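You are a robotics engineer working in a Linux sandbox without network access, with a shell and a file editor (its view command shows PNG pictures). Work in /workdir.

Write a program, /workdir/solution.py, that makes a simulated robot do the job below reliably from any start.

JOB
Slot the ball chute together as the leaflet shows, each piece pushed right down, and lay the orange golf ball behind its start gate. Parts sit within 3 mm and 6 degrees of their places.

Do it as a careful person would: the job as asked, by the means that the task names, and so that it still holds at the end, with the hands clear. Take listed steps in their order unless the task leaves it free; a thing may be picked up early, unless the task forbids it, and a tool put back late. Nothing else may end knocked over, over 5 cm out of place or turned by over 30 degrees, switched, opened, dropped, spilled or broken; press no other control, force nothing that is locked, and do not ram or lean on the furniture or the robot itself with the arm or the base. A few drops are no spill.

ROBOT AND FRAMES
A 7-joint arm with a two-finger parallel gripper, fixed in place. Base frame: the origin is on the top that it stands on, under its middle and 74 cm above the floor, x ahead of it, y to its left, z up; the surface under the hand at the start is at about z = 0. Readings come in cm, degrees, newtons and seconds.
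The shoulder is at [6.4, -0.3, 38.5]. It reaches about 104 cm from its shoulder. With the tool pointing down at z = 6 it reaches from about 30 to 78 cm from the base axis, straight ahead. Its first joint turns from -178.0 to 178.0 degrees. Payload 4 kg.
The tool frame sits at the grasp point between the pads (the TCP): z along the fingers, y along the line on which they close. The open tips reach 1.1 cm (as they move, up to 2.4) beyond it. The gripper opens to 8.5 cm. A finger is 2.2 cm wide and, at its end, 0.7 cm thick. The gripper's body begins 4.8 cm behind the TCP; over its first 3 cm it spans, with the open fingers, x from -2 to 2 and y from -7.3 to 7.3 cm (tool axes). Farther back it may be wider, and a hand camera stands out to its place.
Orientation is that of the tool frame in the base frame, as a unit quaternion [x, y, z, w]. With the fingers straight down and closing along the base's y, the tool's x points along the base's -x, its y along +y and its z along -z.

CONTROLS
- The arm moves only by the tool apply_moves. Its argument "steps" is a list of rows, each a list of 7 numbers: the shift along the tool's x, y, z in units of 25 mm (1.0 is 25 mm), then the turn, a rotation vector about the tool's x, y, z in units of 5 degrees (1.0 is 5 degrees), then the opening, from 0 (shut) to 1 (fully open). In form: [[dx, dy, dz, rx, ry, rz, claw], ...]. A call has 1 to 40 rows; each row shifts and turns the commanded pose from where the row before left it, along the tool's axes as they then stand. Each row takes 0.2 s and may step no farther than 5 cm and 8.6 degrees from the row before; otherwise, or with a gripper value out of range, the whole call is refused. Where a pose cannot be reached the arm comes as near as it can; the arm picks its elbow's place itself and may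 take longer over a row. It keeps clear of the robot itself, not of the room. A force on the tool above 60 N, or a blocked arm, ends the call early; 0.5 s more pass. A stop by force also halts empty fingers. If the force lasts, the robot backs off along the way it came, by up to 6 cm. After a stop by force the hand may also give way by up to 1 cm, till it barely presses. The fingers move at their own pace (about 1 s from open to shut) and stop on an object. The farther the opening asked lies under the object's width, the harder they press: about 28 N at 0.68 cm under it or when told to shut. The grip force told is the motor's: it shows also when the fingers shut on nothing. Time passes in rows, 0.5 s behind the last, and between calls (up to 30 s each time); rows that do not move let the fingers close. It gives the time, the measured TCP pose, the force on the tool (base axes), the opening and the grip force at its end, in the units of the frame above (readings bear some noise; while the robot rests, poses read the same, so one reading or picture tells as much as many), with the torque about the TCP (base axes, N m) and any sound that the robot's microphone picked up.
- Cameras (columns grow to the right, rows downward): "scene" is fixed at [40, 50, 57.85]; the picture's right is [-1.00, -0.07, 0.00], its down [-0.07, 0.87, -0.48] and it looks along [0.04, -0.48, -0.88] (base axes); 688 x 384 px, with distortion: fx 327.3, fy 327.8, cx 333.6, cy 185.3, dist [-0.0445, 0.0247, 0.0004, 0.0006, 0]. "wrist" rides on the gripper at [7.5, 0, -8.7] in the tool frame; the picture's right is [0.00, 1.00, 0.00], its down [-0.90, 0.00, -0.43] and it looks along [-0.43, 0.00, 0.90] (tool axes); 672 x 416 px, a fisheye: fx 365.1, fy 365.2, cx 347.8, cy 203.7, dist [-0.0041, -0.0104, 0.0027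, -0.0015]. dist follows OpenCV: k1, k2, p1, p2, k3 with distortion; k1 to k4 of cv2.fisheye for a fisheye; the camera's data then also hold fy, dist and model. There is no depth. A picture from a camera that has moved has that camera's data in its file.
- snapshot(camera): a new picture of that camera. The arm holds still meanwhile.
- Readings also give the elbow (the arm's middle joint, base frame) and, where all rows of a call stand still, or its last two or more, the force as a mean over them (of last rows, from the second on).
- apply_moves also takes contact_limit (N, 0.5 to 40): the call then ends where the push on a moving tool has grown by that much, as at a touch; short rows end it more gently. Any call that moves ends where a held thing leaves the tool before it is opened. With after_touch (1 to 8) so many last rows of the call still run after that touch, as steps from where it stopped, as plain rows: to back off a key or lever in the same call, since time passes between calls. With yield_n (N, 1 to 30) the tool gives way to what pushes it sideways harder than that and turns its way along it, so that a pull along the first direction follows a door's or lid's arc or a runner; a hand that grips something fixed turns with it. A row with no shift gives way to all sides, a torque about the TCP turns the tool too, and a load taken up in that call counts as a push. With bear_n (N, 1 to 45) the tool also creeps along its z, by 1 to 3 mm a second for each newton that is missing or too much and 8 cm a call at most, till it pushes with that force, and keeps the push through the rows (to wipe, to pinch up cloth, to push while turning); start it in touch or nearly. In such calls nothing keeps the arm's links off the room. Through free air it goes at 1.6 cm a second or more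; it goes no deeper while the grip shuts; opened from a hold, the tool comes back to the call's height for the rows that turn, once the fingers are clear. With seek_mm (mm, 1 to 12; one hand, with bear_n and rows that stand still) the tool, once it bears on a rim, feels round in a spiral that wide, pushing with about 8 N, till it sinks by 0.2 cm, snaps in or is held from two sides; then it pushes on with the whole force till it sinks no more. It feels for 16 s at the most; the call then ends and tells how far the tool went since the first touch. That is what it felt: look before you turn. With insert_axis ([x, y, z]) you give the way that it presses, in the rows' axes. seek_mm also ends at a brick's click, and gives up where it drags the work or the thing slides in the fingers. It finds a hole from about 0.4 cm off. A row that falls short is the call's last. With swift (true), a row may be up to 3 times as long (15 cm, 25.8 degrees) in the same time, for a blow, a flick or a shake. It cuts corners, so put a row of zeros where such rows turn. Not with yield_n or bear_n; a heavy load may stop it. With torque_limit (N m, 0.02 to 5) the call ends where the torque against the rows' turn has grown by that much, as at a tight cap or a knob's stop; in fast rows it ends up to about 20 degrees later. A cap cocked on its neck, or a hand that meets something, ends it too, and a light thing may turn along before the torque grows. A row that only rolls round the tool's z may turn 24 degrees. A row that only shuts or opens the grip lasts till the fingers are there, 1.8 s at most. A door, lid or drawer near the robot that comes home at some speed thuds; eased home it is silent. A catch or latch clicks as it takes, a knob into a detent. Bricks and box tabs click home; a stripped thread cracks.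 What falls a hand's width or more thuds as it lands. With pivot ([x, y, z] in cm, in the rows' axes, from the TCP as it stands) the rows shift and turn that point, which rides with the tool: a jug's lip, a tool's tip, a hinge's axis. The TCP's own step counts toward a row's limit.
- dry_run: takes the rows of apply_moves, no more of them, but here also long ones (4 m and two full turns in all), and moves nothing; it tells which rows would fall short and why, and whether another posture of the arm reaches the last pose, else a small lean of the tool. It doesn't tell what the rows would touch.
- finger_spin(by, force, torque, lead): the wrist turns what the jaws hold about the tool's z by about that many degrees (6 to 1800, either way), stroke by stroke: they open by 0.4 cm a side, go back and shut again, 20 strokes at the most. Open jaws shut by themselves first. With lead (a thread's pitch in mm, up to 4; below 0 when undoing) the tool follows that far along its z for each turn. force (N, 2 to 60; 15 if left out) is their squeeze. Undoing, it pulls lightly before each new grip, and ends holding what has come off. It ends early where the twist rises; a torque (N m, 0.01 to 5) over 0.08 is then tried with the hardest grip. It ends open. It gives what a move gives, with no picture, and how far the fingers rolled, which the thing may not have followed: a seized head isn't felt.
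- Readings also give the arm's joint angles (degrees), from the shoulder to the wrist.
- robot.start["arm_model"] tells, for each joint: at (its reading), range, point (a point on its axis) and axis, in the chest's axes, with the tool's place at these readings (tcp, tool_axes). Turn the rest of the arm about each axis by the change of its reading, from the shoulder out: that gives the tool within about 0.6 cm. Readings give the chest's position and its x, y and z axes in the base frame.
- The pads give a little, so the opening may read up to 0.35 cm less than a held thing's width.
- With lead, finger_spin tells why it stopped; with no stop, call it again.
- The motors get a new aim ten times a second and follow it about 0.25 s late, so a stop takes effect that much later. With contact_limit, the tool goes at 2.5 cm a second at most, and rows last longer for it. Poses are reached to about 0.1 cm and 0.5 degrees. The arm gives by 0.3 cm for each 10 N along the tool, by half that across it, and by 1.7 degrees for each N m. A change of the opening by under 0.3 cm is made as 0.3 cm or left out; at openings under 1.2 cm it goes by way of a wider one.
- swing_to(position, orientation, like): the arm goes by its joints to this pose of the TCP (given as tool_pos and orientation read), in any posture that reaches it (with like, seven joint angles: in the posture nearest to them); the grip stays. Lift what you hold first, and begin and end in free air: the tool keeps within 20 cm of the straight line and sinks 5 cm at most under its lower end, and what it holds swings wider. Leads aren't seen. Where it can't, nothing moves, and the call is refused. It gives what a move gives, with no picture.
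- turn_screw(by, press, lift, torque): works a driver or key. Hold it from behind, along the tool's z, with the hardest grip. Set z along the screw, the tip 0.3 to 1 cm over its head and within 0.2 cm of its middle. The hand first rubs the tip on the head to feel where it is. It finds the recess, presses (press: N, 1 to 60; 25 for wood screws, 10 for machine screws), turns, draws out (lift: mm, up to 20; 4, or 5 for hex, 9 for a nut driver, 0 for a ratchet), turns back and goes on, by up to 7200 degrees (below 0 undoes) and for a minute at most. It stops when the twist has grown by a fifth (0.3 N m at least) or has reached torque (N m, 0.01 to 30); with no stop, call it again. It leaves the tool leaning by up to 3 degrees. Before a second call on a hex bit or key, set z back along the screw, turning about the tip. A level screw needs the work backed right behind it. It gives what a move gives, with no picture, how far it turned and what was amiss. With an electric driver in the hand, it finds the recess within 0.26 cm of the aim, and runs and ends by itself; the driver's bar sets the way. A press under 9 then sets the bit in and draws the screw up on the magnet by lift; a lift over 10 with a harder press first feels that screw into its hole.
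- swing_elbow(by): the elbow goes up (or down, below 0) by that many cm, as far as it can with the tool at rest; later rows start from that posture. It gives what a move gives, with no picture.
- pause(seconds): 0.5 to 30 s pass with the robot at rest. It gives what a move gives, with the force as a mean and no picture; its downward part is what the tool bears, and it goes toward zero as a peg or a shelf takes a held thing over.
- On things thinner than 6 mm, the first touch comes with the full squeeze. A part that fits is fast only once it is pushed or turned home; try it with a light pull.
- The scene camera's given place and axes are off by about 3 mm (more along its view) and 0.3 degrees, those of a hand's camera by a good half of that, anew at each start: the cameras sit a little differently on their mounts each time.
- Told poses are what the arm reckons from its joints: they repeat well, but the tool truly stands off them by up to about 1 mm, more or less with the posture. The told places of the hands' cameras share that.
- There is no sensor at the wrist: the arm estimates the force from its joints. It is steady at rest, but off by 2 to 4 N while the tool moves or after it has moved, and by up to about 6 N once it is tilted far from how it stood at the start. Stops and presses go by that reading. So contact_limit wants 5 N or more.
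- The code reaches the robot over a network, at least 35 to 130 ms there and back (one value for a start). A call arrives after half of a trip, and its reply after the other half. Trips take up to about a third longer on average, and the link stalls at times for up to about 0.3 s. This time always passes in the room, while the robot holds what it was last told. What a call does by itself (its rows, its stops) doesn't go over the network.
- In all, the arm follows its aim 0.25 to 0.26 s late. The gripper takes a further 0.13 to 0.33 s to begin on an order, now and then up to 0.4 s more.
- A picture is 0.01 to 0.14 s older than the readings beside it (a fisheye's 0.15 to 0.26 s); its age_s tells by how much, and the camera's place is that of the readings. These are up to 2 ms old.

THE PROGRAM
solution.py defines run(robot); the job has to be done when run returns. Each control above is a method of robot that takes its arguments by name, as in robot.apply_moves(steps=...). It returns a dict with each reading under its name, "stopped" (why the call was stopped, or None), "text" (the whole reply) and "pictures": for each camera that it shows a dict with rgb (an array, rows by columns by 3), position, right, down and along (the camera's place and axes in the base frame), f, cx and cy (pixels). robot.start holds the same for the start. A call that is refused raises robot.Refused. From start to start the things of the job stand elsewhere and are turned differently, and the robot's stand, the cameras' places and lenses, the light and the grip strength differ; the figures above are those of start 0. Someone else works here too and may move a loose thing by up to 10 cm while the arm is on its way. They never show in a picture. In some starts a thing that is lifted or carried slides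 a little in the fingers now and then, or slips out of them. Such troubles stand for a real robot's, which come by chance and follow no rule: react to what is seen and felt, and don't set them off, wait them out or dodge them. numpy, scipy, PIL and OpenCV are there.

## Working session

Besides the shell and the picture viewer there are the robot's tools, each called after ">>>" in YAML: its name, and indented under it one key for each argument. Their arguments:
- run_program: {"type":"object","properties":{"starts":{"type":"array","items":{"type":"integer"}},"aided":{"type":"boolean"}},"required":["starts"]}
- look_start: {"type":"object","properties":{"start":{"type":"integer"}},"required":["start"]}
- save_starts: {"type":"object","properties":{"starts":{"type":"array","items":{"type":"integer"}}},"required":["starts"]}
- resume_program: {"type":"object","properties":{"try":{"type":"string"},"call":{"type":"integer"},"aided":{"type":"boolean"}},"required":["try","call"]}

Start 0 reads:
time: 0.0
tool_pos: [28.23, 39.82, 32.47]
orientation: [0.0, 1.0, 0.0, 0.0]
contact_force: [0.0, 0.0, 0.0]
wrist_torque: [0.0, 0.0, 0.0]
opening: 8.53
gripper_force: 0.0
joint angles: [56.1, 24.5, -6.6, 91.0, 3.0, 64.7, 116.5]
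elbow: [16.1, 14.1, 76.79]
chest position: [0.0, 0.01, 38.49]
chest axes: [[1.0, -0.0002, 0.0], [0.0002, 1.0, 0.0], [0.0, 0.0, 1.0]]
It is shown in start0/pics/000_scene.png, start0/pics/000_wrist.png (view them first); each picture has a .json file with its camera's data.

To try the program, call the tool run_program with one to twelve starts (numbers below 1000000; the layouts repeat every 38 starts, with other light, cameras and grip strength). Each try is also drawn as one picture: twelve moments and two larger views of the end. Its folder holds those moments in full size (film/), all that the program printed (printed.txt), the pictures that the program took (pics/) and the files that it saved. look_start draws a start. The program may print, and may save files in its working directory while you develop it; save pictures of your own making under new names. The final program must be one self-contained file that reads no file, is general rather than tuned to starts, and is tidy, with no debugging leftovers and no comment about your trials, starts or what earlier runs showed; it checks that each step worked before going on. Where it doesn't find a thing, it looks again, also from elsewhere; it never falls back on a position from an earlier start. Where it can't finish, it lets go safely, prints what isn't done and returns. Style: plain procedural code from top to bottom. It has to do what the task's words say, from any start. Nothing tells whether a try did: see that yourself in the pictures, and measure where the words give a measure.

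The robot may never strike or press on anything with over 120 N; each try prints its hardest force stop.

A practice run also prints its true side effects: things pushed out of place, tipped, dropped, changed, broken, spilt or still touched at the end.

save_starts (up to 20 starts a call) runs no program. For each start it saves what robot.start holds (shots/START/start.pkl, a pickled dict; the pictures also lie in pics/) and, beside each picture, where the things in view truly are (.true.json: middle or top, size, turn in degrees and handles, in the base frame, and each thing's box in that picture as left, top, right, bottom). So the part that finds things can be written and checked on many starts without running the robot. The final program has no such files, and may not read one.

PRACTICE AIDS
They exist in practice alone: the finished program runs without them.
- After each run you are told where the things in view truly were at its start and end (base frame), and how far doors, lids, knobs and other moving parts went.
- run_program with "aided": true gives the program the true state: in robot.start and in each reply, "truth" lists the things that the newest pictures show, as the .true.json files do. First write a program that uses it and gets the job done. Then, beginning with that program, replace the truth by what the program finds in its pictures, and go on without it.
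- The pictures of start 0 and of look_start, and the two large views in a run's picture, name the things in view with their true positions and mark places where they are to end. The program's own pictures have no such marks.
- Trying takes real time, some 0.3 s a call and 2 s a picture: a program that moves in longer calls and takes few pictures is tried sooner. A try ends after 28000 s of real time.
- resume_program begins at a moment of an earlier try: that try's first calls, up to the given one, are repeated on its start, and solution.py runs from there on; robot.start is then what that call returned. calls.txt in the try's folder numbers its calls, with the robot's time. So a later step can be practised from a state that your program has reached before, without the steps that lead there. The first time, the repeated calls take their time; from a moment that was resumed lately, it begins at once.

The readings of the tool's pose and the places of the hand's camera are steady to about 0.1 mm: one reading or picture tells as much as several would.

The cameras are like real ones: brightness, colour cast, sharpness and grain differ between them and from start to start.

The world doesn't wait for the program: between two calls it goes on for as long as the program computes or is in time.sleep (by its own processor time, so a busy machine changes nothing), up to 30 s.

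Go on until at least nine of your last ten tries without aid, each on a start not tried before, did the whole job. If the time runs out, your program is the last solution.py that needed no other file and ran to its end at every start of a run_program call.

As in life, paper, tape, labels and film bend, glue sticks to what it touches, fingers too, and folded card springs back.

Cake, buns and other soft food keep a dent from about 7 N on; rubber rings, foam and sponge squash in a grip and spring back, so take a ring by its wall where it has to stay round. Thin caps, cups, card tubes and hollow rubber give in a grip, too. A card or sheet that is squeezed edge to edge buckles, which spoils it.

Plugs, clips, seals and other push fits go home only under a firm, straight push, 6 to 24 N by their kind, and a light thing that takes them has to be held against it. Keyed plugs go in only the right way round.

```bash
cd /workdir; ls -laR . | head -50; cat start0/pics/*.json
```

```text
.:
total 16
drwxr-xr-x  4 agent agent 4096 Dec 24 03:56 .
drwxr-xr-x 22 root  root  4096 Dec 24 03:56 ..
drwxr-xr-x  2 agent agent 4096 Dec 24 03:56 pics
drwxr-xr-x  3 agent agent 4096 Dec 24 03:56 start0

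./pics:
total 8
drwxr-xr-x 2 agent agent 4096 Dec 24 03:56 .
drwxr-xr-x 4 agent agent 4096 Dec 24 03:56 ..

./start0:
total 12
drwxr-xr-x 3 agent agent 4096 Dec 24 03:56 .
drwxr-xr-x 4 agent agent 4096 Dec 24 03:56 ..
drwxr-xr-x 2 agent agent 4096 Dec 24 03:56 pics

./start0/pics:
total 748
drwxr-xr-x 2 agent agent   4096 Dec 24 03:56 .
drwxr-xr-x 3 agent agent   4096 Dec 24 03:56 ..
-rw-r--r-- 1 agent agent    271 Jan  1  1970 000_scene.json
-rw-r--r-- 1 agent agent 360570 Jan  1  1970 000_scene.png
-rw-r--r-- 1 agent agent    269 Jan  1  1970 000_wrist.json
-rw-r--r-- 1 agent agent 383089 Jan  1  1970 000_wrist.png
{"position": [40.0, 50.0, 57.85], "right": [-0.9972, -0.0749, 0.0], "down": [-0.0656, 0.8743, -0.4809], "along": [0.036, -0.4796, -0.8768], "f": 327.3, "cx": 333.6, "cy": 185.3, "fy": 327.8, "dist": [-0.0445, 0.0247, 0.0004, 0.0006, 0], "model": "radial", "age_s": 0.099}{"position": [20.7, 39.9, 41.12], "right": [-0.0015, 1.0, -0.0004], "down": [0.9025, 0.0016, 0.4308], "along": [0.4308, 0.0003, -0.9025], "f": 365.1, "cx": 347.8, "cy": 203.7, "fy": 365.2, "dist": [-0.0041, -0.0104, 0.0027, -0.0015], "model": "fisheye", "age_s": 0.171}
```

View /workdir/start0/pics/000_scene.png

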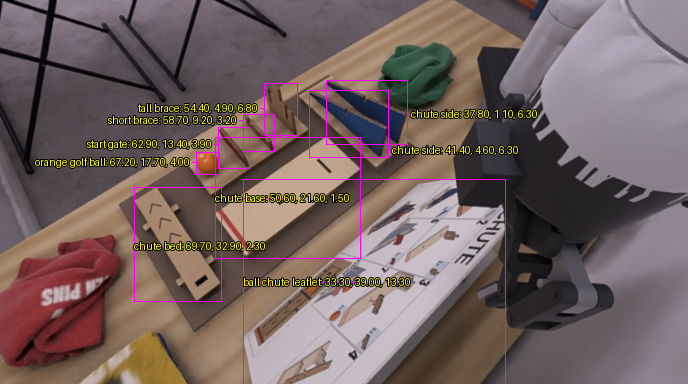

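View /workdir/start0/pics/000_wrist.png

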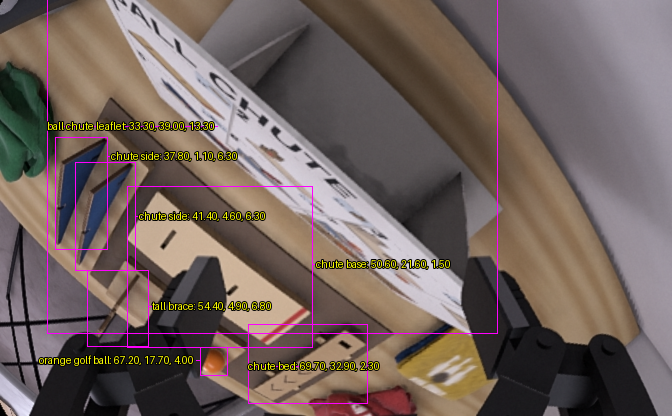

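>>> save_starts:
  starts: [0,1,2,3,4,5,6,7,8,9,10,11,12,13,14,15,16,17,18,19]

```text
shots/0: start.pkl, pics/000_scene.true.json, pics/000_wrist.true.json
shots/1: start.pkl, pics/000_scene.true.json, pics/000_wrist.true.json
shots/2: start.pkl, pics/000_scene.true.json, pics/000_wrist.true.json
shots/3: start.pkl, pics/000_scene.true.json, pics/000_wrist.true.json
shots/4: start.pkl, pics/000_scene.true.json, pics/000_wrist.true.json
shots/5: start.pkl, pics/000_scene.true.json, pics/000_wrist.true.json
shots/6: start.pkl, pics/000_scene.true.json, pics/000_wrist.true.json
shots/7: start.pkl, pics/000_scene.true.json, pics/000_wrist.true.json
shots/8: start.pkl, pics/000_scene.true.json, pics/000_wrist.true.json
shots/9: start.pkl, pics/000_scene.true.json, pics/000_wrist.true.json
shots/10: start.pkl, pics/000_scene.true.json, pics/000_wrist.true.json
shots/11: start.pkl, pics/000_scene.true.json, pics/000_wrist.true.json
shots/12: start.pkl, pics/000_scene.true.json, pics/000_wrist.true.json
shots/13: start.pkl, pics/000_scene.true.json, pics/000_wrist.true.json
shots/14: start.pkl, pics/000_scene.true.json, pics/000_wrist.true.json
shots/15: start.pkl, pics/000_scene.true.json, pics/000_wrist.true.json
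shots/16: start.pkl, pics/000_scene.true.json, pics/000_wrist.true.json
shots/17: start.pkl, pics/000_scene.true.json, pics/000_wrist.true.json
shots/18: start.pkl, pics/000_scene.true.json, pics/000_wrist.true.json
shots/19: start.pkl, pics/000_scene.true.json, pics/000_wrist.true.json
```

>>> save_starts:
  starts: [20,21,22,23,24,25,26,27,28,29,30,31,32,33,34,35,36,37]

```text
shots/20: start.pkl, pics/000_scene.true.json, pics/000_wrist.true.json
shots/21: start.pkl, pics/000_scene.true.json, pics/000_wrist.true.json
shots/22: start.pkl, pics/000_scene.true.json, pics/000_wrist.true.json
shots/23: start.pkl, pics/000_scene.true.json, pics/000_wrist.true.json
shots/24: start.pkl, pics/000_scene.true.json, pics/000_wrist.true.json
shots/25: start.pkl, pics/000_scene.true.json, pics/000_wrist.true.json
shots/26: start.pkl, pics/000_scene.true.json, pics/000_wrist.true.json
shots/27: start.pkl, pics/000_scene.true.json, pics/000_wrist.true.json
shots/28: start.pkl, pics/000_scene.true.json, pics/000_wrist.true.json
shots/29: start.pkl, pics/000_scene.true.json, pics/000_wrist.true.json
shots/30: start.pkl, pics/000_scene.true.json, pics/000_wrist.true.json
shots/31: start.pkl, pics/000_scene.true.json, pics/000_wrist.true.json
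shots/32: start.pkl, pics/000_scene.true.json, pics/000_wrist.true.json
shots/33: start.pkl, pics/000_scene.true.json, pics/000_wrist.true.json
shots/34: start.pkl, pics/000_scene.true.json, pics/000_wrist.true.json
shots/35: start.pkl, pics/000_scene.true.json, pics/000_wrist.true.json
shots/36: start.pkl, pics/000_scene.true.json, pics/000_wrist.true.json
shots/37: start.pkl, pics/000_scene.true.json, pics/000_wrist.true.json
```

```bash
cd /workdir; nproc; free -g; python3 -V; python3 -c "import cv2,scipy,numpy;print(cv2.__version__,scipy.__version__,numpy.__version__)"; pip list 2>/dev/null; ls -R shots/0; cat shots/0/pics/000_scene.true.json; python3 -c "
import pickle
d=pickle.load(open('shots/0/start.pkl','rb'))
for k,v in d.items():
    if k=='pictures':
        for c,p in v.items(): print(c,{a:b for a,b in p.items() if a!='rgb'})
    else: print(k,v)
"
```

```text
2
               total        used        free      shared  buff/cache   available
Mem:               3           0           3           0           0           3
Swap:              0           0           0
Python 3.13.15
4.12.0 1.16.1 2.3.5
shots/0:
pics
start.pkl

shots/0/pics:
000_scene.json
000_scene.png
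000_scene.true.json
000_wrist.json
000_wrist.png
000_wrist.true.json
{"time_s": 0.0, "things": [{"name": "tall brace", "centre": [54.4, 4.9, 6.8], "size": [9.2, 0.6, 11.5], "yaw": 135.0, "tilt": 0, "foot_top_z": [1.1, 12.6], "box": [264, 83, 297, 135]}, {"name": "short brace", "centre": [58.7, 9.2, 3.2], "size": [9.2, 0.6, 4.1], "yaw": 135.0, "tilt": 0, "foot_top_z": [1.1, 5.2], "box": [243, 114, 274, 151]}, {"name": "chute bed", "centre": [69.7, 32.9, 2.3], "size": [23.7, 4.5, 0.6], "yaw": -45.0, "tilt": 0, "foot_top_z": [2.0, 2.6], "box": [134, 187, 221, 301]}, {"name": "chute side", "centre": [37.8, 1.1, 6.3], "size": [22.5, 0.6, 10.6], "yaw": -45.0, "tilt": 0, "foot_top_z": [1.0, 11.6], "box": [326, 80, 407, 144]}, {"name": "chute side", "centre": [41.4, 4.6, 6.3], "size": [22.5, 0.6, 10.6], "yaw": -45.0, "tilt": 0, "foot_top_z": [1.0, 11.6], "box": [309, 90, 388, 157]}, {"name": "start gate", "centre": [62.9, 13.4, 3.9], "size": [9.2, 0.6, 5.8], "yaw": 135.0, "tilt": 0, "foot_top_z": [1.0, 6.8], "box": [218, 127, 249, 168]}, {"name": "orange golf ball", "centre": [67.2, 17.7, 4.0], "size": [4.3, 4.3, 4.3], "yaw": 45.0, "tilt": 0, "foot_top_z": [1.9, 6.2], "box": [196, 152, 219, 174]}, {"name": "ball chute leaflet", "centre": [33.3, 39.0, 13.3], "size": [42.0, 19.3, 26.5], "yaw": 46.0, "tilt": 0, "foot_top_z": [0.0, 26.5], "box": [243, 179, 505, 386]}, {"name": "chute base", "centre": [50.6, 21.6, 1.5], "size": [27.0, 10.4, 1.8], "yaw": 45.0, "tilt": 0, "foot_top_z": [0.6, 2.4], "box": [215, 137, 360, 258]}]}stopped None
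text time: 0.0
tool_pos: [28.23, 39.82, 32.47]
orientation: [0.0, 1.0, 0.0, 0.0]
contact_force: [0.0, 0.0, 0.0]
wrist_torque: [0.0, 0.0, 0.0]
opening: 8.53
gripper_force: 0.0
joint angles: [56.1, 24.5, -6.6, 91.0, 3.0, 64.7, 116.5]
elbow: [16.1, 14.1, 76.79]
chest position: [0.0, 0.01, 38.49]
chest axes: [[1.0, -0.0002, 0.0], [0.0002, 1.0, 0.0], [0.0, 0.0, 1.0]]
time 0.0
tool_pos [28.23, 39.82, 32.47]
orientation [0.0, 1.0, 0.0, 0.0]
contact_force [0.0, 0.0, 0.0]
wrist_torque [0.0, 0.0, 0.0]
opening 8.53
gripper_force 0.0
joint angles [56.1, 24.5, -6.6, 91.0, 3.0, 64.7, 116.5]
elbow [16.1, 14.1, 76.79]
chest position [0.0, 0.01, 38.49]
chest axes [[1.0, -0.0002, 0.0], [0.0002, 1.0, 0.0], [0.0, 0.0, 1.0]]
scene {'position': array([40.  , 50.  , 57.85]), 'right': array([-0.9972, -0.0749,  0.    ]), 'down': array([-0.0656,  0.8743, -0.4809]), 'along': array([ 0.036 , -0.4796, -0.8768]), 'f': 327.3, 'cx': 333.6, 'cy': 185.3, 'fy': 327.8, 'dist': array([-0.0445,  0.0247,  0.0004,  0.0006,  0.    ]), 'model': 'radial', 'age_s': 0.099}
wrist {'position': array([20.7 , 39.9 , 41.12]), 'right': array([-1.5e-03,  1.0e+00, -4.0e-04]), 'down': array([0.9025, 0.0016, 0.4308]), 'along': array([ 4.308e-01,  3.000e-04, -9.025e-01]), 'f': 365.1, 'cx': 347.8, 'cy': 203.7, 'fy': 365.2, 'dist': array([-0.0041, -0.0104,  0.0027, -0.0015]), 'model': 'fisheye', 'age_s': 0.171}
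arm_model {'at': [56.15, 24.45, -6.61, 91.0, 3.04, 64.72, 116.52], 'range': [[-175.0, 175.0], [-126.0, 126.0], [-175.0, 175.0], [2.0, 145.0], [-175.0, 175.0], [-117.0, 117.0], [-175.0, 175.0]], 'point': [[6.0, 0.0, -12.83], [6.45, -0.3, 0.0], [11.83, 6.58, 19.15], [16.12, 14.11, 38.34], [23.97, 31.27, 29.47], [28.24, 39.84, 24.94], [28.23, 39.85, 8.2]], 'axis': [[0.0, 0.0, 1.0], [-0.8305, 0.5571, 0.0], [-0.2306, -0.3438, -0.9103], [-0.8833, 0.4664, 0.0477], [-0.4041, -0.809, 0.4269], [-0.8947, 0.4467, -0.0003], [-0.0003, 0.0, 1.0]], 'slides': [False, False, False, False, False, False, False], 'tcp': [28.23, 39.85, -6.01], 'tool_axes': [[-1.0, 0.0003, -0.0003], [0.0003, 1.0, 0.0], [0.0003, 0.0, -1.0]]}
```

```bash
cd /workdir; cat > t1.py <<'E'
import json,pickle,numpy as np
for s in range(38):
    T={}
    for c in ['scene','wrist']:
        for t in json.load(open(f'shots/{s}/pics/000_{c}.true.json'))['things']:
            T[(t['name'],tuple(t['centre']))]=t
    d=pickle.load(open(f'shots/{s}/start.pkl','rb'))
    b=[t for t in T.values() if t['name']=='chute base'][0]
    a=np.radians(b['yaw']);R=np.array([[np.cos(a),np.sin(a)],[-np.sin(a),np.cos(a)]])
    print(s,'base',b['centre'],b['size'],b['yaw'],'tool',d['tool_pos'],d['orientation'],'cam',d['pictures']['scene']['position'])
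    for t in sorted(T.values(),key=lambda t:t['name']):
        if t is b: continue
        print('    ',t['name'][:14].ljust(14),np.round(R@(np.array(t['centre'][:2])-b['centre'][:2]),1),t['size'],t['yaw']-b['yaw'],t['tilt'],t['foot_top_z'])
E
python3 t1.py | head -110
python3 -c "
from PIL import Image
for k in range(2):
  im=Image.new('RGB',(688*3,384*4))
  for i in range(12):
    im.paste(Image.open(f'shots/{k*12+i}/pics/000_scene.png').resize((688,384)),(688*(i%3),384*(i//3)))
  im.save(f'/tmp/m{k}.png')
"
```

```text
0 base [50.6, 21.6, 1.5] [27.0, 10.4, 1.8] 45.0 tool [28.23, 39.82, 32.47] [0.0, 1.0, 0.0, 0.0] cam [40.   50.   57.85]
     ball chute lea [ 0.1 24.5] [42.0, 19.3, 26.5] 1.0 0 [0.0, 26.5]
     chute bed      [21.5 -5.5] [23.7, 4.5, 0.6] -90.0 0 [2.0, 2.6]
     chute side     [-23.5  -5.4] [22.5, 0.6, 10.6] -90.0 0 [1.0, 11.6]
     chute side     [-18.5  -5.5] [22.5, 0.6, 10.6] -90.0 0 [1.0, 11.6]
     orange golf ba [  9.  -14.5] [4.3, 4.3, 4.3] 0.0 0 [1.9, 6.2]
     short brace    [ -3.  -14.5] [9.2, 0.6, 4.1] 90.0 0 [1.1, 5.2]
     start gate     [  2.9 -14.5] [9.2, 0.6, 5.8] 90.0 0 [1.0, 6.8]
     tall brace     [ -9.1 -14.5] [9.2, 0.6, 11.5] 90.0 0 [1.1, 12.6]
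1 base [25.5, 51.0, 1.5] [27.0, 10.4, 1.8] 90.0 tool [30.72, 44.83, 31.44] [0.0, 1.0, 0.0, 0.0] cam [ 5.   65.   57.86]
     ball chute lea [ 2.1 23.6] [42.0, 19.3, 26.5] 2.0 0 [0.0, 26.5]
     chute bed      [21.5 -5.5] [23.7, 4.5, 0.6] -90.0 0 [2.0, 2.6]
     chute side     [-23.5  -5.5] [22.5, 0.6, 10.6] -90.0 0 [1.0, 11.6]
     chute side     [-18.5  -5.5] [22.5, 0.6, 10.6] -90.0 0 [1.0, 11.6]
     chute work boa [ 0.  -5.5] [54.0, 30.0, 2.6] 0.0 0 [0.0, 2.6]
     orange golf ba [  9.  -14.5] [4.3, 4.3, 4.3] 0.0 0 [1.9, 6.2]
     short brace    [ -3.  -14.5] [9.2, 0.6, 4.1] -270.0 0 [1.1, 5.2]
     start gate     [  3.  -14.5] [9.2, 0.6, 5.8] -270.0 0 [1.0, 6.8]
     tall brace     [ -9.  -14.5] [9.2, 0.6, 11.5] -270.0 0 [1.1, 12.6]Traceback (most recent call last):
  File "/workdir/t1.py", line 8, in <module>
    b=[t for t in T.values() if t['name']=='chute base'][0]
      ~~~~~~~~~~~~~~~~~~~~~~~~~~~~~~~~~~~~~~~~~~~~~~~~~~^^^
IndexError: list index out of range
```

View /tmp/m0.png

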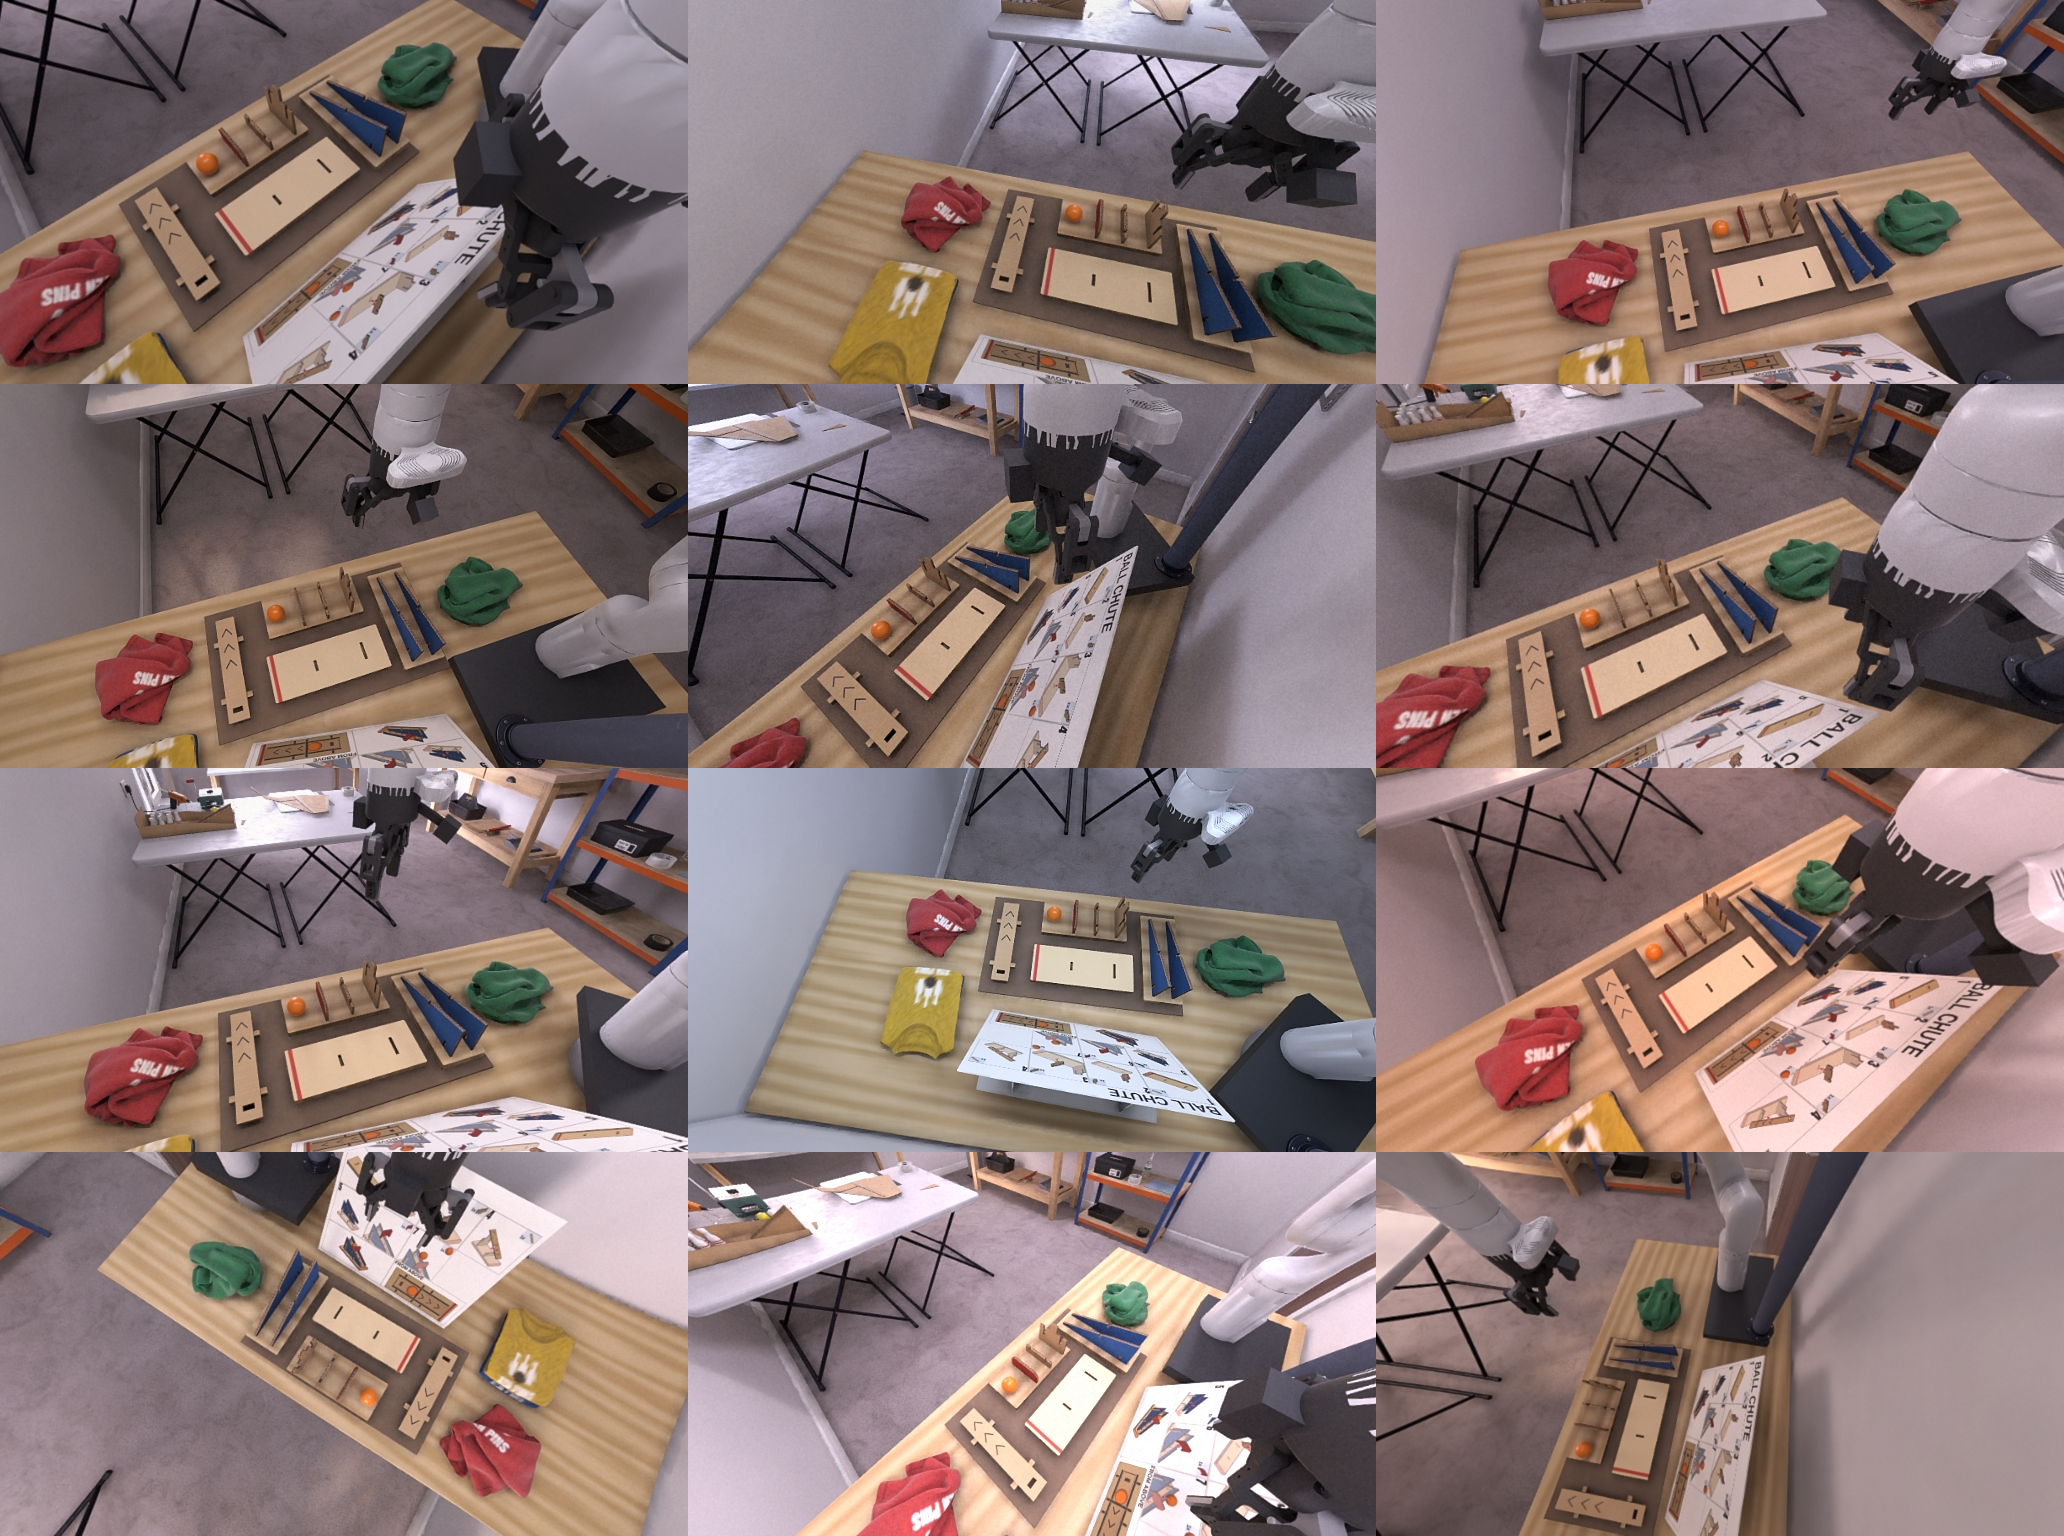

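```bash
cd /workdir; cat > t1.py <<'E'
import json,pickle,numpy as np
for s in range(38):
    T={}
    for c in ['scene','wrist']:
        for t in json.load(open(f'shots/{s}/pics/000_{c}.true.json'))['things']:
            T[(t['name'],tuple(t['centre']))]=t
    d=pickle.load(open(f'shots/{s}/start.pkl','rb'))
    b=[t for t in T.values() if t['name']=='chute bed']
    if not b: print(s,'nobed',[k for k in T]); continue
    b=b[0]
    a=np.radians(b['yaw']+90);R=np.array([[np.cos(a),np.sin(a)],[-np.sin(a),np.cos(a)]])
    c=np.array(b['centre'][:2])-R.T@[21.5,-5.5]
    print(s,'base',c.round(1),b['yaw']+90,'z',b['foot_top_z'],'robot in kit',(R@-c).round(0),'tool',d['tool_pos'],(R@(np.array(d['tool_pos'][:2])-c)).round(0),d['orientation'],'cam',d['pictures']['scene']['position'],d['pictures']['scene']['rgb'].shape,d['pictures']['wrist']['rgb'].shape,d['pictures']['wrist']['f'])
    print('      ',' '.join(t['name'].split()[-1][:5]+str(np.round(R@(np.array(t['centre'][:2])-c),1).tolist()).replace(' ','')+str(int((t['yaw']-b['yaw']-90)%360)) for t in sorted(T.values(),key=lambda t:t['name']) if t is not b))
E
python3 t1.py
```

```text
0 base [50.6 21.6] 45.0 z [2.0, 2.6] robot in kit [-51.  21.] tool [28.23, 39.82, 32.47] [-3. 29.] [0.0, 1.0, 0.0, 0.0] cam [40.   50.   57.85] (384, 688, 3) (416, 672, 3) 365.1
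       leafl[0.1,24.6]1 base[0.0,0.0]0 side[-23.5,-5.4]270 side[-18.5,-5.5]270 ball[9.0,-14.5]0 brace[-3.0,-14.5]90 gate[2.9,-14.5]90 brace[-9.1,-14.5]90
1 base [25.5 51. ] 90.0 z [2.0, 2.6] robot in kit [-51.  25.] tool [30.72, 44.83, 31.44] [-6. -5.] [0.0, 1.0, 0.0, 0.0] cam [ 5.   65.   57.86] (384, 688, 3) (416, 672, 3) 365.1
       leafl[2.1,23.6]2 base[0.0,0.0]0 side[-23.5,-5.5]270 side[-18.5,-5.5]270 board[0.0,-5.5]0 ball[9.0,-14.5]0 brace[-3.0,-14.5]90 gate[3.0,-14.5]90 brace[-9.0,-14.5]90
2 base [25.5 46. ] 90.0 z [2.0, 2.6] robot in kit [-46.  25.] tool [46.95, 9.41, 27.31] [-37. -21.] [-0.001, 1.0, 0.0, 0.0] cam [ 5.   65.   73.85] (384, 688, 3) (416, 672, 3) 365.1Traceback (most recent call last):
  File "/workdir/t1.py", line 14, in <module>
    print('      ',' '.join(t['name'].split()[-1][:5]+str(np.round(R@(np.array(t['centre'][:2])-c),1).tolist()).replace(' ','')+str(int((t['yaw']-b['yaw']-90)%360)) for t in sorted(T.values(),key=lambda t:t['name']) if t is not b))
                   ~~~~~~~~^^^^^^^^^^^^^^^^^^^^^^^^^^^^^^^^^^^^^^^^^^^^^^^^^^^^^^^^^^^^^^^^^^^^^^^^^^^^^^^^^^^^^^^^^^^^^^^^^^^^^^^^^^^^^^^^^^^^^^^^^^^^^^^^^^^^^^^^^^^^^^^^^^^^^^^^^^^^^^^^^^^^^^^^^^^^^^^^^^^^^^^^^^^^^^^^^^^^^^^^^^^
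  File "/workdir/t1.py", line 14, in <genexpr>
    print('      ',' '.join(t['name'].split()[-1][:5]+str(np.round(R@(np.array(t['centre'][:2])-c),1).tolist()).replace(' ','')+str(int((t['yaw']-b['yaw']-90)%360)) for t in sorted(T.values(),key=lambda t:t['name']) if t is not b))
                                                                                                                                         ~^^^^^^^
KeyError: 'yaw'
```

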